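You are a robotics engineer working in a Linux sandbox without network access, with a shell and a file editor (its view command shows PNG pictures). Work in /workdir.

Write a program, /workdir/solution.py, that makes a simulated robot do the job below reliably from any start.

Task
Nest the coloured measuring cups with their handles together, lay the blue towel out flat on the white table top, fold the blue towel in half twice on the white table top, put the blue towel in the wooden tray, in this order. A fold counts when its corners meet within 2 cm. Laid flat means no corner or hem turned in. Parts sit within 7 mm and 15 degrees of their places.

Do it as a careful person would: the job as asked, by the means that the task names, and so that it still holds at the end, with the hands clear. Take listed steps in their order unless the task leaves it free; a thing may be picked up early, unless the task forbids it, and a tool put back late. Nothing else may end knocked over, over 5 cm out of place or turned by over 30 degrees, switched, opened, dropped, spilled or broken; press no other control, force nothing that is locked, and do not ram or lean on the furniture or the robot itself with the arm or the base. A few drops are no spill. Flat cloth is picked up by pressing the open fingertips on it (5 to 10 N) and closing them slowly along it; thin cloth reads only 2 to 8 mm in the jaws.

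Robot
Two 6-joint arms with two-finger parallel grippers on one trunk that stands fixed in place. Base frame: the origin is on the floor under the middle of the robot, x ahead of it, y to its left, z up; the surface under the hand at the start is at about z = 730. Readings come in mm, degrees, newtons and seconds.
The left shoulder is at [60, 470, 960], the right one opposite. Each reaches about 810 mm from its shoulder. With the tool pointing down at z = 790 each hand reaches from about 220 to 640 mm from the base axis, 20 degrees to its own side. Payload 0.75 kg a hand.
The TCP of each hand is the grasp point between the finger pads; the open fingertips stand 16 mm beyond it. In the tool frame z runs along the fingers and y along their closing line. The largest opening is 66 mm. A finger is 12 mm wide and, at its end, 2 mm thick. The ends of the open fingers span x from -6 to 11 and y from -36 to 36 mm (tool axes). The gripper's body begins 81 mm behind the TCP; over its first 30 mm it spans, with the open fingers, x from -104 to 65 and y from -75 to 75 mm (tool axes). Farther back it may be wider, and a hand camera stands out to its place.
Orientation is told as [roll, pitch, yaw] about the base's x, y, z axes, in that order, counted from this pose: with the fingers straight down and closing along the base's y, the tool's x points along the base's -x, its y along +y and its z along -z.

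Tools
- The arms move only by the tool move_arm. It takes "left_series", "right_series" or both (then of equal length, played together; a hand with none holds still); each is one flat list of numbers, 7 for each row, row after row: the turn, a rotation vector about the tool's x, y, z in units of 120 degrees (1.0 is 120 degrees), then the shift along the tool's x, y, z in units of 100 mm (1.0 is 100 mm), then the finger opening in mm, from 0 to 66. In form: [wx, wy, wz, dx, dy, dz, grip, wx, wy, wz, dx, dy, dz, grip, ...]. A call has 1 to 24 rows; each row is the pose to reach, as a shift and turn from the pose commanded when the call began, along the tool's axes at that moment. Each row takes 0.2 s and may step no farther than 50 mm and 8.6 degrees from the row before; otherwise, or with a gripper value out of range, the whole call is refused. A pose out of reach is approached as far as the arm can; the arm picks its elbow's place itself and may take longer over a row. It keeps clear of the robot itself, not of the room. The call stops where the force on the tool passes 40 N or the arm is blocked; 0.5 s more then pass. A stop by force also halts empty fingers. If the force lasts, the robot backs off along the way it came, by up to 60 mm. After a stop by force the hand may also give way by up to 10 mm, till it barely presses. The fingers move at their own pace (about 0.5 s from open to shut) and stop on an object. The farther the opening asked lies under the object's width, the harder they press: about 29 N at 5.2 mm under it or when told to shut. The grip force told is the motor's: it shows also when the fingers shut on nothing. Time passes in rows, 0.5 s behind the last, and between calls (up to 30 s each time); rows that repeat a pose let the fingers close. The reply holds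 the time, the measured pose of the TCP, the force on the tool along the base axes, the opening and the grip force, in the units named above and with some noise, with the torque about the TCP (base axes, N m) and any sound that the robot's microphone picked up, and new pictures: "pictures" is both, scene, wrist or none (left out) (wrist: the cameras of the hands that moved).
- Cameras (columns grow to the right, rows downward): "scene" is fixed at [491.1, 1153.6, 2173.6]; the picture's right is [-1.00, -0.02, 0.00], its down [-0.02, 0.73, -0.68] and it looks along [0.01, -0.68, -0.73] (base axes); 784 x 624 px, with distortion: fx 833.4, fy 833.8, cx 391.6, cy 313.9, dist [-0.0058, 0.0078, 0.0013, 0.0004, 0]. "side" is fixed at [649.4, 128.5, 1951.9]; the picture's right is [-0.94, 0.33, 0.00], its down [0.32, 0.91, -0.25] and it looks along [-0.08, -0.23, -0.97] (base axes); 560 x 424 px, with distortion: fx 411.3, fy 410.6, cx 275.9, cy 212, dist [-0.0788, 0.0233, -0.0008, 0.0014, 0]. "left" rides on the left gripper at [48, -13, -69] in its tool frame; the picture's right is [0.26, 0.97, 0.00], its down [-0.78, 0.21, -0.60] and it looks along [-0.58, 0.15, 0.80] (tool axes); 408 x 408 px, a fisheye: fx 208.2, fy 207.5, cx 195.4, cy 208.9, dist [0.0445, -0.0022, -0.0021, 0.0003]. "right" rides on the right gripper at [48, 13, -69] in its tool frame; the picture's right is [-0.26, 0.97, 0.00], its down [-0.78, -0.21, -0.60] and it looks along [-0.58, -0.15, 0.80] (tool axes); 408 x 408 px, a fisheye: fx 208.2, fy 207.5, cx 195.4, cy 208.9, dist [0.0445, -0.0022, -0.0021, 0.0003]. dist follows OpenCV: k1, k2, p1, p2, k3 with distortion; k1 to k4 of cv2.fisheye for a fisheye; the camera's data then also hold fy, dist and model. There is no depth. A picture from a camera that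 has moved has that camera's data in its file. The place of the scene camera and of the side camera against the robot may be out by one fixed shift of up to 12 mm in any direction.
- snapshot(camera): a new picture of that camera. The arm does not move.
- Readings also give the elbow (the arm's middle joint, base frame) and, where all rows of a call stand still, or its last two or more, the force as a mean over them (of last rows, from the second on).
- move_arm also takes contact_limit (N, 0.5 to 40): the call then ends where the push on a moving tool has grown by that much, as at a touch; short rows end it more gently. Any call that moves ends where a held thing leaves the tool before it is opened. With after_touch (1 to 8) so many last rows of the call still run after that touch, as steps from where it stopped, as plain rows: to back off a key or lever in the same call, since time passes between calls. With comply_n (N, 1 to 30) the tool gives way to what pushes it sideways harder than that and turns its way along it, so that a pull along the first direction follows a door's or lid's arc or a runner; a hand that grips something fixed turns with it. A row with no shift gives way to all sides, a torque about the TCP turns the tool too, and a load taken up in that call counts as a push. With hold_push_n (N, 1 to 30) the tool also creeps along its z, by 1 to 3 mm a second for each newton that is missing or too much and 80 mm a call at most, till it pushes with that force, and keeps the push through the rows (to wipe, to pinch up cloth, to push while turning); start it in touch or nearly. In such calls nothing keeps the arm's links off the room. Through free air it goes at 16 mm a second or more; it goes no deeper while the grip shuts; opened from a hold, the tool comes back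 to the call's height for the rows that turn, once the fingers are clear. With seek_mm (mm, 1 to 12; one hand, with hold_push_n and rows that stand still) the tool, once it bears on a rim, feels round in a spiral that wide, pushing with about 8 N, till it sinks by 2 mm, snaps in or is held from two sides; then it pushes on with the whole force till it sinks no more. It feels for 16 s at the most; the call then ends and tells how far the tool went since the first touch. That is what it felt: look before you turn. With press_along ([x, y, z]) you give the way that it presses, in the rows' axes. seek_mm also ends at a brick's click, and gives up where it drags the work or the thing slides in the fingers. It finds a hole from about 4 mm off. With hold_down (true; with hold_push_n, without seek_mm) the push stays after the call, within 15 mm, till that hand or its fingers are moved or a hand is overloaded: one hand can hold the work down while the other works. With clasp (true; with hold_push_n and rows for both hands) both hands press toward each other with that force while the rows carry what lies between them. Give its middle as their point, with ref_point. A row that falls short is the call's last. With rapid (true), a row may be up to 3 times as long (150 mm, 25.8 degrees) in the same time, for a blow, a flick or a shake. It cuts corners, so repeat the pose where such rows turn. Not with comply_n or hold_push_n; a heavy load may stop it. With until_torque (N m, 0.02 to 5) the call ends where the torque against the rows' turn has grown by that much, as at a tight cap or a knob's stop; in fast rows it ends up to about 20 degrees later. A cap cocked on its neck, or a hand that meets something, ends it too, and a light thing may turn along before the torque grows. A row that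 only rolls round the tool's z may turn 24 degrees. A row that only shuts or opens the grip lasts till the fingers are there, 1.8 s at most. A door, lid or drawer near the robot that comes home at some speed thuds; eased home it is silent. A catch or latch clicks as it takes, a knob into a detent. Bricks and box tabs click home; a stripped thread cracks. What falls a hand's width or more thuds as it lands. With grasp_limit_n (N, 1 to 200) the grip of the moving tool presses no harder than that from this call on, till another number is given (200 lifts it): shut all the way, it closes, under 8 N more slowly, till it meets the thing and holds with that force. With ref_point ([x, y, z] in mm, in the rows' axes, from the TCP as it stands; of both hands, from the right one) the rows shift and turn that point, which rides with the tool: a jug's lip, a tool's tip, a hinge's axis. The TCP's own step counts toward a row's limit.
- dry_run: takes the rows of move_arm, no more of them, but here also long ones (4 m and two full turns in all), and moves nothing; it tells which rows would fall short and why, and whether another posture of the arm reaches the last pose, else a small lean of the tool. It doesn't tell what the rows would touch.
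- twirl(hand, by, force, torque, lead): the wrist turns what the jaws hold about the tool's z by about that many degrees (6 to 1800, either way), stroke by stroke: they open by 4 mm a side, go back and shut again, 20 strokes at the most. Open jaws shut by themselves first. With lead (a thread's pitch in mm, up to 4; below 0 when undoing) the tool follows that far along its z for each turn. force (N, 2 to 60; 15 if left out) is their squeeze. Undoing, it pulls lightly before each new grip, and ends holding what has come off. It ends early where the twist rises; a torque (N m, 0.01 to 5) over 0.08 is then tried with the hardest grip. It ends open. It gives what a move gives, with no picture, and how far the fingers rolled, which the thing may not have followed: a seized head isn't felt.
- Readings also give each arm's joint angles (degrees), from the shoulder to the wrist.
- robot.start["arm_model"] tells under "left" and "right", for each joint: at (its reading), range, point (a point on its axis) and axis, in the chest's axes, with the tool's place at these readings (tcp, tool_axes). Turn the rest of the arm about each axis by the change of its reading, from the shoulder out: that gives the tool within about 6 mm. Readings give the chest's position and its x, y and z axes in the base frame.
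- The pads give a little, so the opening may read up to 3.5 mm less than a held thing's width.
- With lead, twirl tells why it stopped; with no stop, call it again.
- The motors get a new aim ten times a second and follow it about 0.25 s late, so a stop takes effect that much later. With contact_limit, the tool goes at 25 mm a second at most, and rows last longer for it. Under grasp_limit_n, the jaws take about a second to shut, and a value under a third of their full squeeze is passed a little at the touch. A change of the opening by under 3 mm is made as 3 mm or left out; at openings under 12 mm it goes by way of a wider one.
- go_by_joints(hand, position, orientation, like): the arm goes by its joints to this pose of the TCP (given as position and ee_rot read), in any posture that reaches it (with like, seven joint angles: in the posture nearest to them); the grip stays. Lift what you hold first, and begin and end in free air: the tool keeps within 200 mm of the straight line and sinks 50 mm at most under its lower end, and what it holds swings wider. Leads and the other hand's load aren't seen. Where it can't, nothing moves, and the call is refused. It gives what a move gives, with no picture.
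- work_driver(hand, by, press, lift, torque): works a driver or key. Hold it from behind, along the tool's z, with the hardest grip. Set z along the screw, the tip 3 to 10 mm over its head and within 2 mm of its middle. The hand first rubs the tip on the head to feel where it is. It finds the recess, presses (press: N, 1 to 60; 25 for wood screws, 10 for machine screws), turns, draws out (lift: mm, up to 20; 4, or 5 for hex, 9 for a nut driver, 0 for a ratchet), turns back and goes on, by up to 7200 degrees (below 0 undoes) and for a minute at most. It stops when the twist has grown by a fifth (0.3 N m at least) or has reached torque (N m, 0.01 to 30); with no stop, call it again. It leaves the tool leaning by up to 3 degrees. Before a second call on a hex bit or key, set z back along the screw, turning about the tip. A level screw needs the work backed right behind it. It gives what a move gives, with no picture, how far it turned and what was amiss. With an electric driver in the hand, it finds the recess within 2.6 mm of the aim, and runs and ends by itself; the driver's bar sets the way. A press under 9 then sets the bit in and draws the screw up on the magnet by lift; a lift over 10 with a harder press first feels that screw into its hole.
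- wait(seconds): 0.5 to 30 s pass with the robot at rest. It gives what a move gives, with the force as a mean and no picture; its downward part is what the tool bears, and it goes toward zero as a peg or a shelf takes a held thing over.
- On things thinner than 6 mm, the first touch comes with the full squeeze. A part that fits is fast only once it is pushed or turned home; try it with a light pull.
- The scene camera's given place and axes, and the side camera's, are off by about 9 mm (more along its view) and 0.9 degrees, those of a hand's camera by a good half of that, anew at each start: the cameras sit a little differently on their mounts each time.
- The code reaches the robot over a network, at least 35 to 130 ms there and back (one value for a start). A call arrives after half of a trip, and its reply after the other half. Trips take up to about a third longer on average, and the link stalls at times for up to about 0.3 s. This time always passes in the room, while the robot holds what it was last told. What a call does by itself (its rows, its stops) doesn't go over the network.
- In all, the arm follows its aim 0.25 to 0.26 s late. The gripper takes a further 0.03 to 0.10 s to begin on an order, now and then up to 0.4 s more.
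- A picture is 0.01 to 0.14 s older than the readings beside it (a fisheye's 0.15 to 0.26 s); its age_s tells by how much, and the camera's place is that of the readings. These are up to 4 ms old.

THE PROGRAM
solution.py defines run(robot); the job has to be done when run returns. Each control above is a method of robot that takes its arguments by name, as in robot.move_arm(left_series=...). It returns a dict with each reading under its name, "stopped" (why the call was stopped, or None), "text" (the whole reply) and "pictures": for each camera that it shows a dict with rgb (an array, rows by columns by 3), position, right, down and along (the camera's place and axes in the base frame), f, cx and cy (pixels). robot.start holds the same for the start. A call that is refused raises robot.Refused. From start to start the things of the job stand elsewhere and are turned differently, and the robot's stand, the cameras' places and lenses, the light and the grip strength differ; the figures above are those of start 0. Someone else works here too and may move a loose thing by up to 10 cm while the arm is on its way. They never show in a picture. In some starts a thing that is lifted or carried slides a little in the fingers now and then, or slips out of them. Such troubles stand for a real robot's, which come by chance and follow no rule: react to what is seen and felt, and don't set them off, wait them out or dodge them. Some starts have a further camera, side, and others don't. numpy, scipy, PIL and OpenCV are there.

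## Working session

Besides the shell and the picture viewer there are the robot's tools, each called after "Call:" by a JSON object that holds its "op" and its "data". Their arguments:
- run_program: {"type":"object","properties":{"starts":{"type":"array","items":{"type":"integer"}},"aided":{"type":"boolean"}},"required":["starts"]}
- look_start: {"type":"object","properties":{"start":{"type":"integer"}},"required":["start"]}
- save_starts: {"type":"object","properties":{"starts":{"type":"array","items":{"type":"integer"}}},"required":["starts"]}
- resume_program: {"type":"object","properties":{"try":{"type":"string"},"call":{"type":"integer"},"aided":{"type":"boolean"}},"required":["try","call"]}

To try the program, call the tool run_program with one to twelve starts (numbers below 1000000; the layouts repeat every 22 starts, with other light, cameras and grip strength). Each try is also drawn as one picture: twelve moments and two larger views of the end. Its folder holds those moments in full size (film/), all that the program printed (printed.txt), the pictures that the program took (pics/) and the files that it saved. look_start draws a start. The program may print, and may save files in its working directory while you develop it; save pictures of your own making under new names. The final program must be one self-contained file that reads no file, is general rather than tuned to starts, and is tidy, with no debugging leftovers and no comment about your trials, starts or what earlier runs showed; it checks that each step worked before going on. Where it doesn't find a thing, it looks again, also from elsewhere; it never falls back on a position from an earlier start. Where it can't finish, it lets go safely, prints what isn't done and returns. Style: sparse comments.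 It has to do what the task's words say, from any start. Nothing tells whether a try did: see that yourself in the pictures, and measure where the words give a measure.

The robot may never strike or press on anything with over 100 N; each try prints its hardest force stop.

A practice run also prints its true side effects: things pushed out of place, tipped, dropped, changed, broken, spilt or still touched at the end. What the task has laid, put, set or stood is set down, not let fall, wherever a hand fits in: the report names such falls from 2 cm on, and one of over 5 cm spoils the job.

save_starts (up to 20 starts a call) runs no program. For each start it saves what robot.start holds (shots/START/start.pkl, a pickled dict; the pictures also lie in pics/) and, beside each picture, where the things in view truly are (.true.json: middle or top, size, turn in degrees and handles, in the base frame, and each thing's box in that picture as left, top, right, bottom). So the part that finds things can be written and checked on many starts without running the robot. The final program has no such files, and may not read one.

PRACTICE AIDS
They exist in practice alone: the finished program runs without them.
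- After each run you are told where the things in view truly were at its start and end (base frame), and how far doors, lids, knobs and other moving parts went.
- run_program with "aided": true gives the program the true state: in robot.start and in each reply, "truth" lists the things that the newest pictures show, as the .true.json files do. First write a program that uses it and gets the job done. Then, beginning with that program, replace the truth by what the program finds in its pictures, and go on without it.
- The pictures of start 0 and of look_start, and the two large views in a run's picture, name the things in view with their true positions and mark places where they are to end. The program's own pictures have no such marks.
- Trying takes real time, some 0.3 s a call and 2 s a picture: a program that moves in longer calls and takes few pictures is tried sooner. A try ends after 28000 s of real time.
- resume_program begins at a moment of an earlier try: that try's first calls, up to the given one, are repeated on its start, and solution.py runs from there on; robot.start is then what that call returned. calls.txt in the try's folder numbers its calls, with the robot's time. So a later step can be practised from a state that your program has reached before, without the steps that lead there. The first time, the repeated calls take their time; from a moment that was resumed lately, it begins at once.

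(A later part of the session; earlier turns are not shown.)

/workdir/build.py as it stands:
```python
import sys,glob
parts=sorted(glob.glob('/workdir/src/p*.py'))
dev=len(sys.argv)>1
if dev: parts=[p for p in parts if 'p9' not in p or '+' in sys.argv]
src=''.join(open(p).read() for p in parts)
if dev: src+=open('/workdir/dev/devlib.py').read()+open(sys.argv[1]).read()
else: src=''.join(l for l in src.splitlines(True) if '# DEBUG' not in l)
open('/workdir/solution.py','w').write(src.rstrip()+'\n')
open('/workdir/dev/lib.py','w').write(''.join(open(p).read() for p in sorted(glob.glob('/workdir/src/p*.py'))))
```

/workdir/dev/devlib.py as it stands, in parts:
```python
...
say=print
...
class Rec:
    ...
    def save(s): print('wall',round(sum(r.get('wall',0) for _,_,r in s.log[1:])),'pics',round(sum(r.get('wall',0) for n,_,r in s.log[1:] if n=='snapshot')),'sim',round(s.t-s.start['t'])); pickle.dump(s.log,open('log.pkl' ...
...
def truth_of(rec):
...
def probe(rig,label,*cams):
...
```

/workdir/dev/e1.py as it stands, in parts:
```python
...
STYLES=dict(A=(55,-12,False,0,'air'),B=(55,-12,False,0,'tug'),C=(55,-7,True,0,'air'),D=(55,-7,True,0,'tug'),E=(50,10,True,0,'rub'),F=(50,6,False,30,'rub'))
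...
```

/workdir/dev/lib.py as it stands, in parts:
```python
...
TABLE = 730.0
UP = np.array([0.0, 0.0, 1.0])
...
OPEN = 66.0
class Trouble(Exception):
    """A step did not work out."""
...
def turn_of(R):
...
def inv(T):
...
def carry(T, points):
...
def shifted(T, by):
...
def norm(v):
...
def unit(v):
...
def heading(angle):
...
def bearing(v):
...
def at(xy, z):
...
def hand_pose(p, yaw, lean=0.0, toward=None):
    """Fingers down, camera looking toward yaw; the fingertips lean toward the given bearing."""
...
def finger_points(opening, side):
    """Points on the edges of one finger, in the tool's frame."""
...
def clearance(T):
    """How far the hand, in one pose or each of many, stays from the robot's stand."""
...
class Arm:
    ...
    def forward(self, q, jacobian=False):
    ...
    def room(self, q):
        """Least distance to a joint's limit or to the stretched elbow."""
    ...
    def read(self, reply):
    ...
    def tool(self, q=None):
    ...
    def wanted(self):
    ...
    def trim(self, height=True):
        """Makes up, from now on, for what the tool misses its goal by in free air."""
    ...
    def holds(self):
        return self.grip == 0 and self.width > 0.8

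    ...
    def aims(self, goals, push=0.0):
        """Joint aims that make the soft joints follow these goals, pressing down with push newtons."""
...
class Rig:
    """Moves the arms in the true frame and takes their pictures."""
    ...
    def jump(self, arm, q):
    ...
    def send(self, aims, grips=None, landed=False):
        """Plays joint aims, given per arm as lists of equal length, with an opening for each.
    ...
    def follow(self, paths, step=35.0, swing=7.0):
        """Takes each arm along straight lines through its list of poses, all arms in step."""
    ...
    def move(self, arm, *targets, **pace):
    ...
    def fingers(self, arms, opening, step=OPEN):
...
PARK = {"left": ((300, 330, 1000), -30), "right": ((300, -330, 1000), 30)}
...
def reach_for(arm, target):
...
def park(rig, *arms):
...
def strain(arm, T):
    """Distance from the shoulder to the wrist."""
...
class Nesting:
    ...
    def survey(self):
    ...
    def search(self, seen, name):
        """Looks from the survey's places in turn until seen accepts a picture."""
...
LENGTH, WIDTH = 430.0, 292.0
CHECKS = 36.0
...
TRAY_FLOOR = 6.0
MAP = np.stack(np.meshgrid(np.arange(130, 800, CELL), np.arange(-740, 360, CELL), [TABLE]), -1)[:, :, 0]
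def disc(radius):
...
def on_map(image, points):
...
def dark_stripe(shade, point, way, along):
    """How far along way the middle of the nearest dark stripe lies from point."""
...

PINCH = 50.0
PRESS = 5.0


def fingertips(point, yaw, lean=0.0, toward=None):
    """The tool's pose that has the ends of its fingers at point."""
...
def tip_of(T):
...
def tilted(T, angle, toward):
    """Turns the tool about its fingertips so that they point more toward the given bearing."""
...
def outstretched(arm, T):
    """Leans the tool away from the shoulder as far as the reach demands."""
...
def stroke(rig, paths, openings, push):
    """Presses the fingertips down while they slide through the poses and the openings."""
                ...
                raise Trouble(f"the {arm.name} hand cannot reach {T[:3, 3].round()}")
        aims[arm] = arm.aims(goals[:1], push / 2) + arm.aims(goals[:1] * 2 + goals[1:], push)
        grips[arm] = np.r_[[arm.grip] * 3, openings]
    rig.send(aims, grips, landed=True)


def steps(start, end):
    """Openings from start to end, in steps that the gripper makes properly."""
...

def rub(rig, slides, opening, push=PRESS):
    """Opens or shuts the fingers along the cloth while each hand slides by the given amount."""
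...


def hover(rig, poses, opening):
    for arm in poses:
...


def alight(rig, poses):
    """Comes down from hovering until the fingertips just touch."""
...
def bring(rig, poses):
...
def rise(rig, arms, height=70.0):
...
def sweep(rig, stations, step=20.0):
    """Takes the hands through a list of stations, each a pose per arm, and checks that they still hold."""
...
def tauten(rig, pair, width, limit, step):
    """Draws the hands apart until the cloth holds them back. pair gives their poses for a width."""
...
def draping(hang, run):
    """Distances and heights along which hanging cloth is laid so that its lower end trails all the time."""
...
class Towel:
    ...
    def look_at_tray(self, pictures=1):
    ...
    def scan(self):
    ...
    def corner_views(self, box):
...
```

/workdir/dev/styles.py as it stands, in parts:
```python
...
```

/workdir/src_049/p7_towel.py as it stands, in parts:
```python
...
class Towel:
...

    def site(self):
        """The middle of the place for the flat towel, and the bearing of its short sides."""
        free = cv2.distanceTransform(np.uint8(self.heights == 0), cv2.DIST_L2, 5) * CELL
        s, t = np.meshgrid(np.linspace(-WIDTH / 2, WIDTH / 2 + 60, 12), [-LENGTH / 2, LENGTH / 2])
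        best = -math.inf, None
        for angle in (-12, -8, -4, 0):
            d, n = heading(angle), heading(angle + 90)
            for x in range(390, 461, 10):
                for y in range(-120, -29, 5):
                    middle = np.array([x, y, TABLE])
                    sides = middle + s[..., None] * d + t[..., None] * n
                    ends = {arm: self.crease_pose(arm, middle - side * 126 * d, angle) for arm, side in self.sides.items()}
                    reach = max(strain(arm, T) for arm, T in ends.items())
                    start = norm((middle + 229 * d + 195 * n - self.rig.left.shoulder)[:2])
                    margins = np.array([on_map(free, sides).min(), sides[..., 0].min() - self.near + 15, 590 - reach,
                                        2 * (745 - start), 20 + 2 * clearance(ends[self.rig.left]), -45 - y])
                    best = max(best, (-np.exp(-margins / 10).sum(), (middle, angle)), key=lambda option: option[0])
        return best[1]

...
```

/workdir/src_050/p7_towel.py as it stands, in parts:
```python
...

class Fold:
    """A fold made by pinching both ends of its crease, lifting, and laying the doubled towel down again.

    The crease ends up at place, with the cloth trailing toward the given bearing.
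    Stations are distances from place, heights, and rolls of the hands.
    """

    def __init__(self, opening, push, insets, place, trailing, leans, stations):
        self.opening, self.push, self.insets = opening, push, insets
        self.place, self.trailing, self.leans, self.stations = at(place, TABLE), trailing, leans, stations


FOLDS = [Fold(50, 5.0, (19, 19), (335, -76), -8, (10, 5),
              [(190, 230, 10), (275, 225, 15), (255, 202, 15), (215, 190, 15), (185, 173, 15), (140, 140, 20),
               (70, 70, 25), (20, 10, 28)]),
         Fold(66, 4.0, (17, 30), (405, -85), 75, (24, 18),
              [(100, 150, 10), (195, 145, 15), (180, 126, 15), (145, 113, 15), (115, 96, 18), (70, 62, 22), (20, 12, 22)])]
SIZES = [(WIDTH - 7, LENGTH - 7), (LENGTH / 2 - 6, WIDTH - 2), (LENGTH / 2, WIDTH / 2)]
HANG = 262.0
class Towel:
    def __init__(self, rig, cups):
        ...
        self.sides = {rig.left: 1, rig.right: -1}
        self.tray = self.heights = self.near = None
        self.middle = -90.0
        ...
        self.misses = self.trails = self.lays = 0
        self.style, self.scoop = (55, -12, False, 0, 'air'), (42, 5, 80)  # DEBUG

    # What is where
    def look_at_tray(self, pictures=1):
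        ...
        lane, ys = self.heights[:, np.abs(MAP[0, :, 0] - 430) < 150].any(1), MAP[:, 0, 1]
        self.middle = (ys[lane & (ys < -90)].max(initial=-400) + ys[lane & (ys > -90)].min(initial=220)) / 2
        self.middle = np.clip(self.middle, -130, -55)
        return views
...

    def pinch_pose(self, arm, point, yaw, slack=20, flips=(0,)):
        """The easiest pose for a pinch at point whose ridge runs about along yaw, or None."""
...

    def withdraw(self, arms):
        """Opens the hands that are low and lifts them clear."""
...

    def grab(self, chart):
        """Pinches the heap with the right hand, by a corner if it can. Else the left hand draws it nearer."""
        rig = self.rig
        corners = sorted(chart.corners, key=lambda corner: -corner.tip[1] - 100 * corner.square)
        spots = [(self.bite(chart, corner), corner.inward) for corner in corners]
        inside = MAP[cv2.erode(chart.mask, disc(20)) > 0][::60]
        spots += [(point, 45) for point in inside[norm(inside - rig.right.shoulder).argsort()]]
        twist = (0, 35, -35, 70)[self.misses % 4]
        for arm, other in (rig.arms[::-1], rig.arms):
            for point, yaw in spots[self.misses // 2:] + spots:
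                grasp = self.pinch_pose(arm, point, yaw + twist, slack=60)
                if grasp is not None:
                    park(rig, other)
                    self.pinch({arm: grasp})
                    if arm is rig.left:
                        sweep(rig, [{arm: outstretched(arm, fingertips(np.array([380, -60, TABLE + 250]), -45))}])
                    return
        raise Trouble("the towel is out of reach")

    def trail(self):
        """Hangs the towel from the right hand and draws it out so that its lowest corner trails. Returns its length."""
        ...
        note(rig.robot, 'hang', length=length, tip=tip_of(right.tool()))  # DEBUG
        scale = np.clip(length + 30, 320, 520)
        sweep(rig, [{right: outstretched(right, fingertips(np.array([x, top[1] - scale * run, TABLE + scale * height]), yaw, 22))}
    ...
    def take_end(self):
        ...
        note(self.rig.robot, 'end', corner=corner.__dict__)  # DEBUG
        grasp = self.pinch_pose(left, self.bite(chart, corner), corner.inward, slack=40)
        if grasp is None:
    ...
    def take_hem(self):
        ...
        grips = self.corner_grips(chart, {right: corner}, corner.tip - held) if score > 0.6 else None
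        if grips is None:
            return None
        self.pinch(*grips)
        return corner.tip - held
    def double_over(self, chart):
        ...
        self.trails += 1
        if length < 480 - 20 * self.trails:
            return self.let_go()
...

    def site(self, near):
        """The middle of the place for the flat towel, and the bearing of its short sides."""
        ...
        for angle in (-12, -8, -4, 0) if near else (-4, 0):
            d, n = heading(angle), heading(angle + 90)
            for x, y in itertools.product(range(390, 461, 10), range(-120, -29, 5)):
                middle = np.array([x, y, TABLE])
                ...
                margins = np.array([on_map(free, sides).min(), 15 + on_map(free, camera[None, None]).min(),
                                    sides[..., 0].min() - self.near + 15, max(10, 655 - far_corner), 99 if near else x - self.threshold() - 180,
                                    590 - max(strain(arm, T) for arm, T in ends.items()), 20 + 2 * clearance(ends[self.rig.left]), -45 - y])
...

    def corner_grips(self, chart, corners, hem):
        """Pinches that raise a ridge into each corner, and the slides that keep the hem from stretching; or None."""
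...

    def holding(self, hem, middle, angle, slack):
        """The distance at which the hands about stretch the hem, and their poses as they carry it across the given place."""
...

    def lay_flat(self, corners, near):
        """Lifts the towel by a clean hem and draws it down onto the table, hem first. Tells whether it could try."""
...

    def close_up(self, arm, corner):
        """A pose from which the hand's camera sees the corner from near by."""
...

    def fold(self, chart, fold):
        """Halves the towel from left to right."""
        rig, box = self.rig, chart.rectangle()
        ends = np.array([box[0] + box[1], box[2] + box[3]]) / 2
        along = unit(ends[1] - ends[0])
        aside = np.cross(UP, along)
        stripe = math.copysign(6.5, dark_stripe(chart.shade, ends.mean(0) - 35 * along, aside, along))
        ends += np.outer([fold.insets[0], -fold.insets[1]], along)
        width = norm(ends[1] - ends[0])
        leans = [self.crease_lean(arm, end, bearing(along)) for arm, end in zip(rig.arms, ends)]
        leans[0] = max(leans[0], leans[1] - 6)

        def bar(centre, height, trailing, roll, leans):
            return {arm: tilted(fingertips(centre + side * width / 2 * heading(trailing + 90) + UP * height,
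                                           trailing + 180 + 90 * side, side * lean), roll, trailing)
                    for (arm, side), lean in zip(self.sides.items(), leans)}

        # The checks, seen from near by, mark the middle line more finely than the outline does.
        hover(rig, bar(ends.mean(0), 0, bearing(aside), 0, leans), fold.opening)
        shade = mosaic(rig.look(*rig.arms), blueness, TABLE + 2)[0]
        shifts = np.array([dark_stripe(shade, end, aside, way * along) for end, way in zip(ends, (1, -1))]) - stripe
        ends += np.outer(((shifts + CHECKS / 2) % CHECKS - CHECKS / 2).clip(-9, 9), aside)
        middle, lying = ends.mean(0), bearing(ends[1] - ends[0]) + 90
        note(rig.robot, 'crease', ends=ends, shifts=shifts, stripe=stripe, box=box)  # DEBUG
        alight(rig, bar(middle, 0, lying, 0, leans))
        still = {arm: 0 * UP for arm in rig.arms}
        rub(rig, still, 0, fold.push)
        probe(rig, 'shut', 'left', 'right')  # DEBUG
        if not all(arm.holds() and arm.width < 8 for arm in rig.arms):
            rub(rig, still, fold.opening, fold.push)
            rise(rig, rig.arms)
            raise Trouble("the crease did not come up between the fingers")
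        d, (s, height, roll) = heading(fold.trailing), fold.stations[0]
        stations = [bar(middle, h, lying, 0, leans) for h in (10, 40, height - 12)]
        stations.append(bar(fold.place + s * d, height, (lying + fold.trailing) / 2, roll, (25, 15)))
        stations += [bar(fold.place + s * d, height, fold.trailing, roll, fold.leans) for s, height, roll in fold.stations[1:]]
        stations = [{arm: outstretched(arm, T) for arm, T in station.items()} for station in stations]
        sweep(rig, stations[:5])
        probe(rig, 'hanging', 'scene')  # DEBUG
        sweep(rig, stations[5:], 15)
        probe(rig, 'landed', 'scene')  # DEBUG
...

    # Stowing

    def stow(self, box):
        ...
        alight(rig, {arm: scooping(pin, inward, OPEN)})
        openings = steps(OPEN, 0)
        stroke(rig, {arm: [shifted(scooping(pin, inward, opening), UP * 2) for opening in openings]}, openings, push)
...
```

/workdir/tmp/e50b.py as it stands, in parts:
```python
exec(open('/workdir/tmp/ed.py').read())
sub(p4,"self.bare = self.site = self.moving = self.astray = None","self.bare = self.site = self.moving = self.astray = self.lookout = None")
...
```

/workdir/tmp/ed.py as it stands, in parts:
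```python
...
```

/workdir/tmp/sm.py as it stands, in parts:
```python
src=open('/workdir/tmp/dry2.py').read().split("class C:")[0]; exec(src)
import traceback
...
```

```bash
cd /workdir && cat > tmp/e.py <<'E'
exec(open('/workdir/tmp/ed.py').read())
sub(p6,"PINCH = 50.0\n","PINCH = 50.0\nNIP = 1.5  # a tighter grip leaves the cloth snarled\n")
sub(p2,"return self.grip == 0 and self.width > 0.8","return self.grip < 4 and self.width > max(0.8, self.grip + 0.4)")
sub(p6,'''aims[arm] = arm.aims(goals[:1], push / 2) + arm.aims(goals[:1] * 2 + goals[1:], push)
        grips[arm] = np.r_[[arm.grip] * 3, openings]''','''aims[arm] = arm.aims(goals[:1], push / 2) + arm.aims(goals[:1] * 2 + goals[1:] + goals[-1:], push)
        grips[arm] = np.r_[[arm.grip] * 3, openings, openings[-1]]''')
between(p6,'def rub(','def hover(','''def rub(rig, arms, opening, push=PRESS, slide=0 * UP):
    """Opens or shuts the fingers along the cloth while the hands slide by the given amount."""
    openings = steps(arms[0].grip, opening)
    shares = np.arange(1, len(openings) + 1) / len(openings)
    stroke(rig, {arm: [shifted(arm.wanted(), slide * s) for s in shares] for arm in arms}, openings, push)


''')
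between(p7,'class Fold:','SIZES =','''class Fold:
    """A fold made by pinching both ends of its crease, lifting, and laying the doubled towel down again.

    The crease ends up at place, with the cloth trailing toward the given bearing. The hands face each other (1) or
    stand back to back (-1). Stations are distances from place, heights, and rolls of the hands.
    """

    def __init__(self, opening, push, insets, facing, place, trailing, leans, stations):
        self.opening, self.push, self.insets, self.facing = opening, push, insets, facing
        self.place, self.trailing, self.leans, self.stations = at(place, TABLE), trailing, leans, stations


FOLDS = [Fold(50, 5.0, (19, 19), 1, (335, -25), -8, (5, 5),
              [(190, 230, 10), (275, 225, 15), (255, 202, 15), (215, 190, 15), (185, 173, 15), (140, 140, 20),
               (70, 70, 25), (20, 10, 28)]),
         Fold(66, 4.0, (17, 25), -1, (405, -100), 78, (24, 14),
              [(100, 150, 10), (185, 145, 15), (172, 126, 15), (142, 113, 15), (115, 96, 18), (70, 62, 22), (20, 12, 22)])]
''')
sub(p7,"        self.style, self.scoop = (55, -12, False, 0, 'air'), (42, 5, 80)  # DEBUG\n","        self.scoop = 42, 5, 80  # DEBUG\n")
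between(p7,'    def pinch_pose(','    def withdraw(','''    def pinch_pose(self, arm, bites, slack=20, flips=(0,)):
        """The easiest pose for one of the pinches, each a point and the bearing of its ridge; or None."""
        options = []
        for rank, (point, yaw) in enumerate(bites):
            point = at(point, TABLE + min(TRAY_FLOOR, on_map(self.heights, point[None, None])[0, 0]))
            for twist, flip, lean in itertools.product(range(-slack, slack + 1, 10), flips, (0, 10, -10, 20, -20, 28, -28, 35, -35)):
                T = fingertips(point, yaw + twist + flip, lean)
                if strain(arm, T) < 578 and clearance(T) > 0:
                    options.append((15 * rank + abs(lean) + 2 * abs(twist) + 0.1 * flip + 0.6 * max(0, strain(arm, T) - 550), T))
        for _, T in sorted(options, key=lambda option: option[0]):
            qs = [reach_for(arm, shifted(T, UP * h)) for h in (0, 80)]
            if all(q is not None and arm.room(q) > 2 and q[4] > 12 for q in qs) and not self.touches(T):
                return T
        return None

    def bites(self, chart, corner):
        """Pinches at the corner; after a miss they lie farther in and come in the other order."""
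        bites = [(point + heading(corner.inward) * 5 * (self.misses % 4), yaw) for point, yaw in chart.bites(corner, PINCH)]
        return bites[::-1] if self.misses % 2 else bites

    def pinch(self, poses):
        rig, arms = self.rig, list(poses)
        hover(rig, poses, PINCH)
        alight(rig, poses)
        rub(rig, arms, NIP, PRESS + 1.5 * (self.misses % 3))
        print('   shut', [(arm.name, tip_of(poses[arm]).round(), arm.width, arm.squeeze) for arm in poses])  # DEBUG
        self.misses += 1
        if not all(arm.holds() for arm in arms):
            rub(rig, arms, PINCH)
            raise Trouble("a pinch missed the towel")
        sweep(rig, [{arm: shifted(arm.wanted(), UP * h) for arm in arms} for h in (8, 25, 70)], 35)
        note(rig.robot, 'pinch', w=[(arm.name, arm.width, arm.squeeze) for arm in poses])  # DEBUG
        self.misses = 0

''')
between(p7,'    def grab(','    def trail(','''    def grab(self, chart):
        """Pinches the heap with the right hand, best by the corner that has trailed. Else the left hand draws it nearer."""
        rig = self.rig
        corners = sorted(chart.corners, key=lambda corner: corner.tip[1] * (-1 if self.trails else 1) - 20 * corner.square)
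        inside = MAP[cv2.erode(chart.mask, disc(20)) > 0][::60]
        spots = [self.bites(chart, corner) for corner in corners]
        spots += [[(point, 45), (point, -45)] for point in inside[norm(inside - rig.right.shoulder).argsort()]]
        for arm, other in (rig.arms[::-1], rig.arms):
            for bites in spots[self.misses // 2:] + spots:
                grasp = self.pinch_pose(arm, bites, 40)
                if grasp is not None:
                    park(rig, other)
                    self.pinch({arm: grasp})
                    if arm is rig.left:
                        sweep(rig, [{arm: outstretched(arm, fingertips(np.array([380, -60, TABLE + 250]), -45))}])
                    return
        raise Trouble("the towel is out of reach")

''')
sub(p7,"grasp = self.pinch_pose(left, self.bite(chart, corner), corner.inward, slack=40)","grasp = self.pinch_pose(left, self.bites(chart, corner), 40)")
sub(p7,'''        if grips is None:
            return None
        self.pinch(*grips)''','''        if grips is None:
            return None
        self.pinch(grips)''')
sub(p7,"if length < 480 - 20 * self.trails:","if length < 395 - 5 * self.trails:")
sub(p7,"scale = np.clip(length + 30, 320, 520)","scale = np.clip(length + 20, 320, 520)")
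between(p7,'    def site(self','    def holding(','''    def site(self):
        """The middle of the place for the flat towel, and the bearing of its short sides."""
        free, taken = (cv2.distanceTransform(np.uint8(mask), cv2.DIST_L2, 5) * CELL for mask in (self.heights == 0, self.heights > 0))
        free -= taken
        s, t = np.meshgrid(np.linspace(-WIDTH / 2, WIDTH / 2 + 60, 12), [-LENGTH / 2, LENGTH / 2])
        best = -math.inf, None
        for angle in (-12, -8, -4, 0):
            d, n = heading(angle), heading(angle + 90)
@@KEEP@@
    def corner_grips(self, chart, corners, hem):
        """Pinches at the corners whose ridges run along the hem between them, or None."""
        poses = {}
        for arm, corner in corners.items():
            bites = sorted(self.bites(chart, corner), key=lambda bite: -abs(heading(bite[1]) @ hem))
            poses[arm] = self.pinch_pose(arm, bites, 30, (0, 180))
        return None if any(T is None for T in poses.values()) else poses

''')
old=open('/workdir/src_050/p7_towel.py').read(); i=old.index("            d, n = heading(angle), heading(angle + 90)\n",old.index('def site('))+len("            d, n = heading(angle), heading(angle + 90)\n"); j=old.index('    def corner_grips(')
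sub(p7,'@@KEEP@@\n',old[i:j].replace(" 99 if near else x - self.threshold() - 180,",""))
between(p7,'    def lay_flat(','    def close_up(','''    def lay_flat(self, corners):
        """Lifts the towel by its clean near hem and draws it down toward the robot. Tells whether it could try."""
        rig, poses = self.rig, {}
        for (arm, side), corner in zip(self.sides.items(), corners):
            yaw = corner.inward - 45 * side
            point = corner.apex + 11 * heading(yaw) + (3 + PINCH / 2 + 2 * (self.misses % 4)) * heading(yaw + 90 * side)
            poses[arm] = self.pinch_pose(arm, [(point, yaw)], 0, (0, 180))
            if poses[arm] is None:
                return False
        self.used = 'F'  # DEBUG
        middle, angle = self.site()
        d, n, hang = heading(angle), heading(angle + 90), WIDTH - PINCH - 6
        self.pinch(poses)
        width, pair = self.holding(corners[1].tip - corners[0].tip, middle, angle, 50)
        self.laid.append(True)
        self.lays += 1
        sweep(rig, [pair(-30, 200, width - 10)], 30)
        width = tauten(rig, lambda width: pair(60, 320, width), width - 6, width + 5, 11)
        start = next(s for s in range(290, 0, -10) if norm((middle + s * d + width / 2 * n - rig.left.shoulder)[:2]) < 735)
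        end = WIDTH / 2 - hang
        sweep(rig, [pair(start, 1.2 * hang, width)], 30)
        rig.note(rig.robot.wait(seconds=0.7))
        probe(rig, 'hanging', 'scene')  # DEBUG
        sweep(rig, [pair(start - s, height, width, -30 * np.clip(1.5 - 2 * height / hang, 0, 1))
                    for s, height in draping(hang, start - end + 6)])
        for arm in rig.arms:
            arm.trim()
        sweep(rig, [pair(end - 6, 10, width, -30), pair(end, 3, width)], 6)
        # The inner fingertips stay put while the outer ones smooth the hem down.
        rub(rig, rig.arms, PINCH + 8, 4, -(PINCH / 2 + 10) * d)
        rise(rig, rig.arms)
        return True

    def spread(self, chart):
        """Takes one step toward a flat towel. A hem that hung free in one lay is clean for the next."""
        if len(self.laid) < 9 and not self.trails and chart.area > 0.4 * LENGTH * WIDTH:
            for _, corners, near in self.hems(chart):
                if near and all(corner.square for corner in corners) and self.misses % 4 < 3 and self.lay_flat(corners):
                    return
                hem = corners[1].tip - corners[0].tip
                grips = self.corner_grips(chart, dict(zip(self.rig.arms, corners)), hem)
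                if grips is not None:
                    self.pinch(grips)
                    return self.lay_roughly(hem)
        return self.double_over(chart)

''')
between(p7,'    def fold(self','    # Stowing','''    def fold(self, chart, fold):
        """Halves the towel from left to right."""
        rig, box = self.rig, chart.rectangle()
        ends = np.array([box[0] + box[1], box[2] + box[3]]) / 2
        along = unit(ends[1] - ends[0])
        aside = np.cross(UP, along)
        stripe = math.copysign(6.5, dark_stripe(chart.shade, ends.mean(0) - 35 * along, aside, along))
        ends += np.outer([fold.insets[0], -fold.insets[1]], along)
        width = norm(ends[1] - ends[0])
        leans = [self.crease_lean(arm, end, bearing(along)) for arm, end in zip(rig.arms, ends)]
        leans[0] = max(leans[0], leans[1] - 3 - 3 * fold.facing)

        def bar(centre, height, trailing, roll, leans):
            return {arm: tilted(fingertips(centre + side * width / 2 * heading(trailing + 90) + UP * height,
                                           trailing - 90 * side * fold.facing, side * fold.facing * lean), roll, trailing)
                    for (arm, side), lean in zip(self.sides.items(), (leans[0], leans[1]))}

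        # The checks, seen from near by, mark the middle line more finely than the outline does.
        hover(rig, bar(ends.mean(0), 0, bearing(aside), 0, leans), fold.opening)
        shade = mosaic(rig.look(*rig.arms), blueness, TABLE + 2)[0]
        shifts = np.array([dark_stripe(shade, end, aside, way * along) for end, way in zip(ends, (1, -1))]) - stripe
        ends += np.outer(((shifts + CHECKS / 2) % CHECKS - CHECKS / 2).clip(-9, 9), aside)
        middle, lying = ends.mean(0), bearing(ends[1] - ends[0]) + 90
        note(rig.robot, 'crease', ends=ends, shifts=shifts, stripe=stripe, box=box)  # DEBUG
        alight(rig, bar(middle, 0, lying, 0, leans))
        rub(rig, rig.arms, NIP, fold.push)
        probe(rig, 'shut', 'left', 'right')  # DEBUG
        if not all(arm.holds() and arm.width < 8 for arm in rig.arms):
            rub(rig, rig.arms, fold.opening, fold.push)
            rise(rig, rig.arms)
            raise Trouble("the crease did not come up between the fingers")
        d, (s, height, roll) = heading(fold.trailing), fold.stations[0]
        place = at((fold.place[0], min(fold.place[1], self.lane[1] - WIDTH / 2 - 20)), TABLE)
        stations = [bar(middle, h, lying, 0, leans) for h in (10, 40, height - 12)]
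        stations.append(bar(place + s * d, height, (lying + fold.trailing) / 2, roll, (25, 15)))
        stations += [bar(place + s * d, height, fold.trailing, roll, fold.leans) for s, height, roll in fold.stations[1:]]
        stations = [{arm: outstretched(arm, T) for arm, T in station.items()} for station in stations]
        sweep(rig, stations[:5])
        probe(rig, 'hanging', 'scene')  # DEBUG
        sweep(rig, stations[5:], 15)
        probe(rig, 'landed', 'scene')  # DEBUG
        rig.fingers(rig.arms, 24)
        rig.follow({arm: [outstretched(arm, shifted(T, UP * height - s * d)) for s, height in ((22, 14), (34, 70))]
                    for arm, T in stations[-1].items()}, step=15)

''')
sub(p7,"zip(self.sides.items(), (leans[0], leans[1]))}","zip(self.sides.items(), leans)}")
sub(p7,'''        self.middle = (ys[lane & (ys < -90)].max(initial=-400) + ys[lane & (ys > -90)].min(initial=220)) / 2
        self.middle = np.clip(self.middle, -130, -55)''','''        self.lane = ys[lane & (ys < -90)].max(initial=-400), ys[lane & (ys > -90)].min(initial=220)
        self.middle = np.clip(np.mean(self.lane), -130, -55)''')
sub(p7,"self.tray = self.heights = self.near = None","self.tray = self.heights = self.lane = self.near = None")
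sub(p7,"openings = steps(OPEN, 0)","openings = steps(OPEN, NIP)")
E
python3 tmp/e.py && grep -n "def site" -A24 src/p7_towel.py; cat tmp/dry2.py | head -70
```

```text
269:    def site(self):
270-        """The middle of the place for the flat towel, and the bearing of its short sides."""
271-        free, taken = (cv2.distanceTransform(np.uint8(mask), cv2.DIST_L2, 5) * CELL for mask in (self.heights == 0, self.heights > 0))
272-        free -= taken
273-        s, t = np.meshgrid(np.linspace(-WIDTH / 2, WIDTH / 2 + 60, 12), [-LENGTH / 2, LENGTH / 2])
274-        best = -math.inf, None
275-        for angle in (-12, -8, -4, 0):
276-            d, n = heading(angle), heading(angle + 90)
277-            for x, y in itertools.product(range(390, 461, 10), range(-120, -29, 5)):
278-                middle = np.array([x, y, TABLE])
279-                sides = middle + s[..., None] * d + t[..., None] * n
280-                camera = middle + (-110 if near else 110) * d + (LENGTH / 2 + 45) * n
281-                ends = {arm: middle - side * 126 * d for arm, side in self.sides.items()}
282-                ends = {arm: fingertips(end, angle, self.crease_lean(arm, end, angle)) for arm, end in ends.items()}
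283-                far_corner = norm((middle + WIDTH / 2 * d + LENGTH / 2 * n - self.rig.left.shoulder)[:2])
284-                margins = np.array([on_map(free, sides).min(), 15 + on_map(free, camera[None, None]).min(),
285-                                    sides[..., 0].min() - self.near + 15, max(10, 655 - far_corner),
286-                                    590 - max(strain(arm, T) for arm, T in ends.items()), 20 + 2 * clearance(ends[self.rig.left]), -45 - y])
287-                best = max(best, (-np.exp(-margins / 10).sum(), (middle, angle)), key=lambda option: option[0])
288-        return best[1]
289-
290-    def corner_grips(self, chart, corners, hem):
291-        """Pinches at the corners whose ridges run along the hem between them, or None."""
292-        poses = {}
293-        for arm, corner in corners.items():
exec(open('/workdir/tmp/vw.py').read())
log=load('025_start0'); base=[r for n,k,r in log if 'left_width' in r][-1]
class FR(Rig):
    def __init__(s):
        s.arms=[mkarm(a) for a in copy.deepcopy(log[-1][2]['arms'])]; s.left,s.right=s.arms; s.left.offset=np.zeros(3); s.right.offset=np.zeros(3); s.stopped=None; s.robot=s; s.t=0; s.worst=[]
    def wait(s,seconds): s.t+=seconds
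    def note(s,r): pass
    def look(s,*a): s.t+=1; return [None]
    def send(s,aims,grips=None,landed=False):
        for arm,qs in aims.items():
            Q=np.array([arm.aim]+list(qs)); st=np.abs(np.diff(Q,axis=0)).max()
            for q in qs:
                T=arm.tool(q); w=T[:3,3]-200*T[:3,2]
                if clearance(T)<0 or (w[0]<165 and w[2]<1050 and abs(w[1])<380) or q[4]<12 or st>14 or arm.room(q)<1 or (s.tw.heights is not None and s.tw.touches(T)) or (arm is s.right and w[1]<s.tw.tray[1,3]-150): print('     !',s.label,arm.name,'tip',tip_of(T).round(),'wrist',w.round(),'q',q.round(),'step',round(st),'touch',s.tw.touches(T)); break
            arm.aim=qs[-1]; arm.q=arm.goal.copy()
            if grips and arm in grips: arm.grip=grips[arm][-1]
            arm.width=max(arm.grip,3)
        s.t+=0.7+0.2*len(qs)
class C:
    def __init__(s,p,inw,sq=True): s.tip=s.apex=at(p,TABLE); s.inward=inw; s.square=sq; s.blunt=2; s.angle=90

class FC:
    mask=np.ones(MAP.shape[:2],np.uint8); corners=[]; views=[]; shade=None
    def hem(s,a,b): return 0.9
    def rectangle(s): return s.box
note=probe=lambda *a,**k:None
QUIET=False; _p=say
def print(*a,**k): (a and str(a[0]).startswith('     !')) and _p(*a)
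mosaic=lambda *a:(None,None); dark_stripe=lambda *a:6.5
def rect(m,ang,across,along):
    d,n=heading(ang),heading(ang+90); return np.array([m-across/2*d+along/2*n,m-across/2*d-along/2*n,m+across/2*d-along/2*n,m+across/2*d+along/2*n])
exec(open('/workdir/dev/styles.py').read())
cases=[(255,(420,240),(555,-499,-3)),(205,(410,280),(493,-441,8)),(255,(410,180),(458,-545,1)),(255,(520,180),(458,-545,1)),(155,(450,230),(431,-489,11))]
for near,nest,tray in cases:
    rig=FR(); cups=[Cup(*k) for k in CUP_KINDS]
    for i,c in enumerate(cups): c.foot=TABLE+4*i; c.pose=standing(*nest,30,c.foot)
    tw_=Towel(rig,cups); rig.tw=tw_; tw_.near=near; tw_.tray=standing(*tray,736); find_tray=lambda v:standing(*tray,736); rig.label='tray'
    tw_.look_at_tray(); S={n:tw_.site(n) for n in (True,False)}; _p('==',near,nest,tray,'mid',tw_.middle,'site',S[True],S[False]); out=[]
    ch=FC(); Chart=lambda v,*a:ch
    def do(label,f):
        rig.label='scan'; tw_.scan(); rig.label=label; t=rig.t
        try: r=f(); out.append(f"{label}:{round(rig.t-t)}"+('' if r in (None,True) else 'NO'))
        except Trouble as e: _p('  ',label,'TROUBLE',e)
    y=tw_.middle
    for L in (290,490):
        hanging_length=lambda *a:L
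        ch.corners=[C((350,20),-90),C((310,y-100),10)]; do(f'double{L}',lambda:tw_.double_over(ch))
    def rough(a,b):
        g=tw_.corner_grips(ch,dict(zip(rig.arms,(a,b))),b.tip-a.tip); tw_.pinch(*g); tw_.lay_roughly(b.tip-a.tip)
    do('rough1',lambda:rough(C((520,y+245),-118,False),C((285,y-106),11)))
    do('rough2',lambda:rough(C((285,y+86),-11),C((520,y-255),118,False)))
    for k,st in STYLES.items():
        tw_.style=st; m,ang=S[False]; b=rect(m,ang,285,423)
        do('near'+k,lambda:tw_.lay_flat((C(b[0],ang-45),C(b[1],ang+45)),True))
        m,ang=S[True]; b=rect(m,ang,285,423)
        do('far'+k,lambda:tw_.lay_flat((C(b[3],ang-135),C(b[2],ang+135)),False))
    do('views',lambda:bool(tw_.corner_views(b)))
    for n in S: ch.box=rect(*S[n],285,423); do('fold1',lambda:tw_.fold(ch,FOLDS[0]))
    ch.box=rect(FOLDS[0].place+107*heading(-8),-8,209,290); do('fold2',lambda:tw_.fold(ch,FOLDS[1]))
    do('stow',lambda:tw_.stow(rect(FOLDS[1].place+73*heading(75),-15,214,146)))
    _p('  ',*out)
```

```bash
cd /workdir && cat > tmp/e.py <<'E'
exec(open('/workdir/tmp/ed.py').read())
sub(p7,"camera = middle + (-110 if near else 110) * d + (LENGTH / 2 + 45) * n","camera = middle - 110 * d + (LENGTH / 2 + 45) * n")
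f='/workdir/tmp/dry2.py'
sub(f,"        s.t+=0.7+0.2*len(qs)\n","""        s.t+=0.7+0.2*len(qs)
        d=min(apart(*[a.tool(aims[a][k] if a in aims else a.q) for a in s.arms]) for k in range(len(qs))); s.close[s.label]=min(s.close.get(s.label,999),round(d))
""")
sub(f,"s.worst=[]","s.close={}")
sub(f,"class FR(Rig):","""from scipy.spatial import ConvexHull
from scipy.optimize import nnls
PARTS=[np.vstack([finger_points(50,-1),finger_points(50,1)])[[0,1,2,3,44,45,46,47,48,49,50,51,92,93,94,95]],np.array([[x,y,z] for x in (35,68) for y in (-32,32) for z in (-58,-100)],float),
  np.array([[x,side*y,z] for x,y in ((-104,10),(-60,45),(0,75),(35,55),(65,10)) for side in (-1,1) for z in (-81,-111)],float),np.array([45*heading(a)+UP*z for a in range(0,360,45) for z in (-111,-230)])]
def hulld(A,B):
    M=np.vstack([np.c_[A.T,-B.T],1e3*np.r_[np.ones(len(A)),np.zeros(len(B))],1e3*np.r_[np.zeros(len(A)),np.ones(len(B))]]); M[:3]-=np.outer(A.mean(0),np.r_[np.ones(len(A)),-np.ones(len(B))])
    return nnls(M,np.r_[0,0,0,1e3,1e3])[1]
def apart(A,B):
    if min(norm(carry(A,(0,0,z))-carry(B,(0,0,z))) for z in (0,-100,-200))>330: return 120
    return min(hulld(carry(A,a),carry(B,b)) for a in PARTS for b in PARTS)
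class FR(Rig):""")
sub(f,"    def hem(s,a,b)","    def bites(s,c,o): return [(c.tip+11*heading(c.inward+45*k)+30*heading(c.inward-45*k),c.inward+45*k) for k in (1,-1)]\n    def hem(s,a,b)")
sub(f,"arm.width=max(arm.grip,3)","arm.width=max(arm.grip,3); arm.squeeze=8")
between(f,"    tw_.look_at_tray(); S=","    ch=FC()","    tw_.look_at_tray(); S=tw_.site(); _p('==',near,nest,tray,'mid',tw_.middle,'site',S); out=[]\n")
sub(f,"tw_.pinch(*g)","tw_.pinch(g)")
between(f,"    for k,st in STYLES",None,"""    m,ang=S; b=rect(m,ang,285,423)
    do('near',lambda:tw_.lay_flat((C(b[0],ang-45),C(b[1],ang+45))))
    do('far',lambda:rough(C(b[3],ang-135),C(b[2],ang+135)))
    do('views',lambda:bool(tw_.corner_views(b)))
    ch.box=b; do('fold1',lambda:tw_.fold(ch,FOLDS[0]))
    pl=at((FOLDS[0].place[0],min(FOLDS[0].place[1],tw_.lane[1]-166)),TABLE); ch.box=rect(pl+107*heading(-8),-8,209,290); do('fold2',lambda:tw_.fold(ch,FOLDS[1]))
    do('stow',lambda:tw_.stow(rect(FOLDS[1].place+73*heading(FOLDS[1].trailing),FOLDS[1].trailing-90,214,146)))
    _p('  ',*out); _p('   apart',{k:v for k,v in rig.close.items() if v<100})
""")
E
python3 tmp/e.py && python3 build.py dev/e1.py && python3 tmp/dry2.py; cat > tmp/a.py <<'E'
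exec(open('/workdir/tmp/dry2.py').read().split('class FR(Rig)')[0])
for run in ('050_start36','050_start25','050_start30'):
    log=load(run)
    for j,(n,k,r) in enumerate(log):
        if 'other arm' in r.get('text','') or 'blocked' in (r.get('stopped') or ''):
            A=[mkarm(a) for a in r['arms']]; want=[a.forward(a.aim) for a in A]
            for a in A: a.read(r)
            import re; say(run,j,round(apart(*[a.forward(a.q) for a in A])),round(apart(*want)),re.findall(r'[^.\n]*(?:other arm|blocked)[^.\n]*',r['text'])[0][:110])
E
python3 tmp/a.py
```

```text
== 255 (420, 240) (555, -499, -3) mid -98.0 site (array([440., -75., 730.]), 0)
     ! fold2 left tip [328. -70. 753.] wrist [202. -74. 926.] q [ 75.  60.  56. -38.  60. -94.] step 5 touch False
     ! fold2 left tip [328. -70. 753.] wrist [202. -74. 926.] q [ 75.  60.  56. -38.  60. -94.] step 0 touch False
     ! fold2 left tip [328. -89. 786.] wrist [196. -77. 955.] q [ 75.  57.  56. -39.  59. -92.] step 3 touch False
     ! stow right tip [ 560. -543.  749.] wrist [ 558. -615.  952.] q [-18.  50.  73.  25.  63. -31.] step 1 touch True
     ! stow right tip [ 560. -543.  746.] wrist [ 558. -615.  948.] q [-18.  50.  73.  25.  63. -31.] step 3 touch True
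   double290:38 double490:104 rough1:33 rough2:33 near:33 far:31 views:10 fold1:30 fold2:27 stow:36
   apart {'scan': 27, 'fold1': 26, 'fold2': 23}
== 205 (410, 280) (493, -441, 8) mid -55.0 site (array([430., -65., 730.]), 0)
     ! fold2 left tip [328. -70. 753.] wrist [202. -74. 926.] q [ 75.  60.  56. -38.  60. -94.] step 5 touch False
     ! fold2 left tip [328. -70. 753.] wrist [202. -74. 926.] q [ 75.  60.  56. -38.  60. -94.] step 0 touch False
     ! fold2 left tip [328. -89. 786.] wrist [196. -77. 955.] q [ 75.  57.  56. -39.  59. -92.] step 3 touch False
     ! stow right tip [ 507. -484.  749.] wrist [ 515. -555.  951.] q [-12.  41.  91.  27.  55. -37.] step 1 touch True
     ! stow right tip [ 507. -484.  745.] wrist [ 515. -555.  947.] q [-12.  41.  91.  27.  55. -37.] step 3 touch True
   double290:38 double490:104 rough1:33 rough2:30 near:33 far:31 views:10 fold1:30 fold2:27 stow:35
   apart {'scan': 26, 'fold1': 25, 'fold2': 15}
== 255 (410, 180) (458, -545, 1) mid -130.0 site (array([ 440., -110.,  730.]), -4)
     ! near left tip [364.  94. 751.] wrist [467.  88. 939.] q [ 42.  58.  58.  21.  85. -53.] step 8 touch True
     ! fold2 left tip [328. -70. 753.] wrist [202. -74. 926.] q [ 75.  60.  56. -38.  60. -94.] step 5 touch False
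     ! fold2 left tip [328. -70. 753.] wrist [202. -74. 926.] q [ 75.  60.  56. -38.  60. -94.] step 0 touch False
     ! fold2 left tip [328. -89. 786.] wrist [196. -77. 955.] q [ 75.  57.  56. -39.  59. -92.] step 3 touch False
     ! stow right tip [ 466. -590.  751.] wrist [ 466. -661.  954.] q [-27.  39.  95.  25.  56. -44.] step 1 touch True
     ! stow right tip [ 466. -590.  745.] wrist [ 466. -661.  947.] q [-27.  39.  95.  25.  55. -44.] step 3 touch True
   double290:38 double490:105 rough1:33 rough2:33 near:33 far:34 views:10 fold1:30 fold2:27 stow:36
   apart {'scan': 26, 'fold1': 26, 'fold2': 21}
== 255 (520, 180) (458, -545, 1) mid -130.0 site (array([ 460., -115.,  730.]), -12)
050_start36 835 15 16 left hand out of reach, approached as far as the arm can: row 23 (row 23: the arm would meet the other arm; sh
050_start36 847 6 16 left hand out of reach, approached as far as the arm can: row 22 (row 22: the arm would meet the other arm; sh
050_start36 859 2 16 stopped in row 23 (left hand): the arm was blocked (arm near the other arm); the commanded pose is now the mea
050_start36 872 14 16 left hand out of reach, approached as far as the arm can: row 23 (row 23: the arm would meet the other arm; sh
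050_start25 1084 20 0 left hand out of reach, approached as far as the arm can: row 4 (row 4: the arm would meet the other arm; shor
050_start30 1020 4 21 left hand out of reach, approached as far as the arm can: row 3 (row 3: the arm would meet the other arm; shorTraceback (most recent call last):
  File "/workdir/tmp/dry2.py", line 66, in <module>
    do('far',lambda:rough(C(b[3],ang-135),C(b[2],ang+135)))
    ~~^^^^^^^^^^^^^^^^^^^^^^^^^^^^^^^^^^^^^^^^^^^^^^^^^^^^^
  File "/workdir/tmp/dry2.py", line 54, in do
    try: r=f(); out.append(f"{label}:{round(rig.t-t)}"+('' if r in (None,True) else 'NO'))
           ~^^
  File "/workdir/tmp/dry2.py", line 66, in <lambda>
    do('far',lambda:rough(C(b[3],ang-135),C(b[2],ang+135)))
                    ~~~~~^^^^^^^^^^^^^^^^^^^^^^^^^^^^^^^^^
  File "/workdir/tmp/dry2.py", line 61, in rough
    g=tw_.corner_grips(ch,dict(zip(rig.arms,(a,b))),b.tip-a.tip); tw_.pinch(g); tw_.lay_roughly(b.tip-a.tip)
                                                                  ~~~~~~~~~^^^
  File "<string>", line 1615, in pinch
TypeError: 'NoneType' object is not iterable
```

```bash
cd /workdir && cat > dev/g1.py <<'E'
def run(robot):
    rec=Rec(robot)
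    try:
        rig=Rig(rec); rec.rig=rig; L,R=rig.arms
        for arm in rig.arms: rig.jump(arm, reach_for(arm, hand_pose(*PARK[arm.name])))
        for fl,fr in ((-1,-1),(-1,1),(1,-1)):
            def P(gapw,ll,lr):
                return {L:fingertips(np.array([350,-30,830.]),0 if fl>0 else 180,fl*ll),R:fingertips(np.array([350+gapw,-30,830.]),180 if fr>0 else 0,-fr*lr)}
            park(rig,*rig.arms); p=P(260,25,30); bring(rig,{L:p[L]}); bring(rig,{R:p[R]}); out=[]
            for ll,lr in ((20,10),(20,20),(28,10),(28,20),(28,28),(36,20),(36,28)):
                ws=np.linspace(235,120,24); ser={}
                for arm in rig.arms:
                    o=inv(arm.forward(arm.aim)); ser[arm.name+'_series']=[float(x) for w in ws for T in [o@P(w,ll,lr)[arm]] for x in (*turn_of(T[:3,:3])/120,*T[:3,3]/100,66)]
                t=rec.dry_run(**ser)['text']; m=re.search(r'rows? (\d+)[^;]*other arm',t)
                out.append(f"{ll}/{lr}:{ws[int(m[1])-1]:.0f}" if m else f"{ll}/{lr}:-")
                if (ll,lr)==(20,20): print(t[:400])
            print(fl,fr,*out)
        park(rig,*rig.arms)
        for g in (2.5,1.5,1.0):
            rig.fingers([R],20); rig.send({R:[R.aim]*5},{R:np.linspace(20,g,5)[1:].tolist()+[g]}); a=R.width,R.squeeze; rig.note(rec.wait(seconds=0.5)); print('empty',g,a,R.width,R.squeeze)
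        rig.fingers([R],66)
        N=Nesting(rig); N.survey(); T=Towel(rig,N.cups); T.look_at_tray(); chart=T.scan(); park(rig,L)
        corner=min(chart.corners,key=lambda c:c.tip[1]-20*c.square); G=T.pinch_pose(R,T.bites(chart,corner),40); print(tip_of(G),truth_of(rec))
        for g in (2.5,2.0,1.5,1.0):
            hover(rig,{R:G},PINCH); alight(rig,{R:G}); rub(rig,[R],g); o=[(R.width,R.squeeze)]
            for h in (8,25,70):
                rig.move(R,shifted(G,UP*h)); o.append((R.width,R.squeeze))
            rec.snapshot(camera='right'); print(g,o,truth_of(rec)); rig.move(R,shifted(G,UP*25),shifted(G,UP*6),step=15); rig.fingers([R],PINCH,6); rise(rig,[R])
            chart=T.chart({R:((tip_of(G)[0]-60,tip_of(G)[1]+20),10)}); corner=min(chart.corners,key=lambda c:c.tip[1]-20*c.square); G=T.pinch_pose(R,T.bites(chart,corner),40)
    except Trouble as e: print('T',e)
    finally: rec.save()
E
python3 build.py dev/g1.py
```

```text
(no output)
```

Call:
{"op": "run_program", "data": {"starts": [22], "aided": true}}

```text
start 22: the program ran to its end; ended at 9 s after 4 calls; force stops 0; side effects: none; picture: runs/051_start22/film.png
truly, at the start (base frame, mm): plastic measure middle [636.0, 111.0, 753.0], turned 6.0 degrees; plastic measure middle [681.0, -105.0, 753.0], turned 37.0 degrees; plastic measure middle [308.0, 231.0, 753.0], turned -155.0 degrees; plastic measure middle [350.0, 98.0, 752.0], turned 174.0 degrees; plastic measure middle [545.0, 270.0, 752.0], turned 146.0 degrees; plastic measure middle [519.0, -9.0, 752.0], turned -3.0 degrees; plastic measure middle [337.0, -41.0, 751.0], turned 172.0 degrees; blue towel middle [505.0, -223.0, 758.0], its own corners [[544.0, -225.0, 731.0], [477.0, -349.0, 731.0],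 [553.0, -265.0, 731.0], [487.0, -93.0, 731.0]], 18% lying open; white table top top [595.0, -190.0, 730.0], turned 90.0 degrees; wooden tray top [555.0, -499.0, 736.0], turned -93.0 degrees
truly, at the end (base frame, mm): plastic measure middle [636.0, 111.0, 753.0], turned 6.0 degrees; plastic measure middle [681.0, -105.0, 753.0], turned 37.0 degrees; plastic measure middle [308.0, 231.0, 753.0], turned -155.0 degrees; plastic measure middle [350.0, 98.0, 752.0], turned 174.0 degrees; plastic measure middle [545.0, 270.0, 752.0], turned 146.0 degrees; plastic measure middle [519.0, -9.0, 752.0], turned -3.0 degrees; plastic measure middle [337.0, -41.0, 751.0], turned 172.0 degrees; blue towel middle [505.0, -223.0, 758.0], its own corners [[544.0, -225.0, 731.0], [477.0, -349.0, 731.0], [553.0, -265.0, 731.0], [487.0, -93.0, 731.0]], 18% lying open; white table top top [595.0, -190.0, 730.0], turned 90.0 degrees; wooden tray top [555.0, -499.0, 736.0], turned -93.0 degrees; wooden tray middle [555.0, -499.0, 745.0], turned -93.0 degrees
T a place is out of reach
wall 6 pics 0 sim 9
```

```bash
cd /workdir && sed -i 's/p=P(260,25,30); bring(rig,{L:p\[L\]}); bring(rig,{R:p\[R\]}); out=\[\]/p=P(200,36,24); bring(rig,{L:shifted(p[L],(0,90,0))}); bring(rig,{R:shifted(p[R],(0,-90,0))}); out=[]/; s/ws=np.linspace(235,120,24)/ws=np.linspace(215,100,24)/; s/\[350,-30,830.\]/[330,-30,830.]/; s/\[350+gapw,-30,830.\]/[330+gapw,-30,830.]/; s/,-30,830/,-50,870/g; s/\[330,-50/[300,-50/; s/\[330+gapw/[300+gapw/' dev/g1.py && python3 build.py dev/g1.py && cat > tmp/a.py <<'E'
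exec(open('/workdir/tmp/dry2.py').read().split('cases=')[0])
rig=FR(); L,R=rig.arms
for a in rig.arms: a.errors=np.zeros(18)
for fl,fr in ((-1,-1),(-1,1),(1,-1)):
    def P(gapw,ll,lr):
        return {L:fingertips(np.array([300,-50,870.]),0 if fl>0 else 180,fl*ll),R:fingertips(np.array([300+gapw,-50,870.]),180 if fr>0 else 0,-fr*lr)}
    p=P(200,36,24); say(reach_for(L,shifted(p[L],(0,90,0))),reach_for(R,shifted(p[R],(0,-90,0))),clearance(p[L]))
    say([(ll,lr,[reach_for(a,T) is not None for a,T in P(180,ll,lr).items()],round(apart(*P(170,ll,lr).values()))) for ll,lr in ((20,10),(20,20),(28,10),(28,20),(28,28),(36,20),(36,28))])
E
python3 tmp/a.py
```

```text
[ 75.4  26.7  94.6 -42.9  56.8 -81. ] [ 42.9  31.6  81.  -20.7  51.3  53.6] 999.0
[(20, 10, [True, True], 50), (20, 20, [True, True], 32), (28, 10, [True, True], 62), (28, 20, [True, True], 44), (28, 28, [True, True], 35), (36, 20, [True, True], 58), (36, 28, [True, True], 48)]
[ 75.4  26.7  94.6 -42.9  56.8 -81. ] [  43.3   31.1   82.3  -21.2   50.6 -125.6] 999.0
[(20, 10, [True, True], 9), (20, 20, [True, True], 5), (28, 10, [True, True], 21), (28, 20, [True, True], 14), (28, 28, [True, True], 27), (36, 20, [True, True], 24), (36, 28, [True, True], 34)]
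[ 74.9  26.6  94.2 -42.5  57.   98.1] [ 42.9  31.6  81.  -20.7  51.3  53.6] 999.0
[(20, 10, [True, True], 24), (20, 20, [True, True], 11), (28, 10, [True, True], 44), (28, 20, [True, True], 25), (28, 28, [True, True], 1), (36, 20, [True, True], 40), (36, 28, [True, True], 15)]
```

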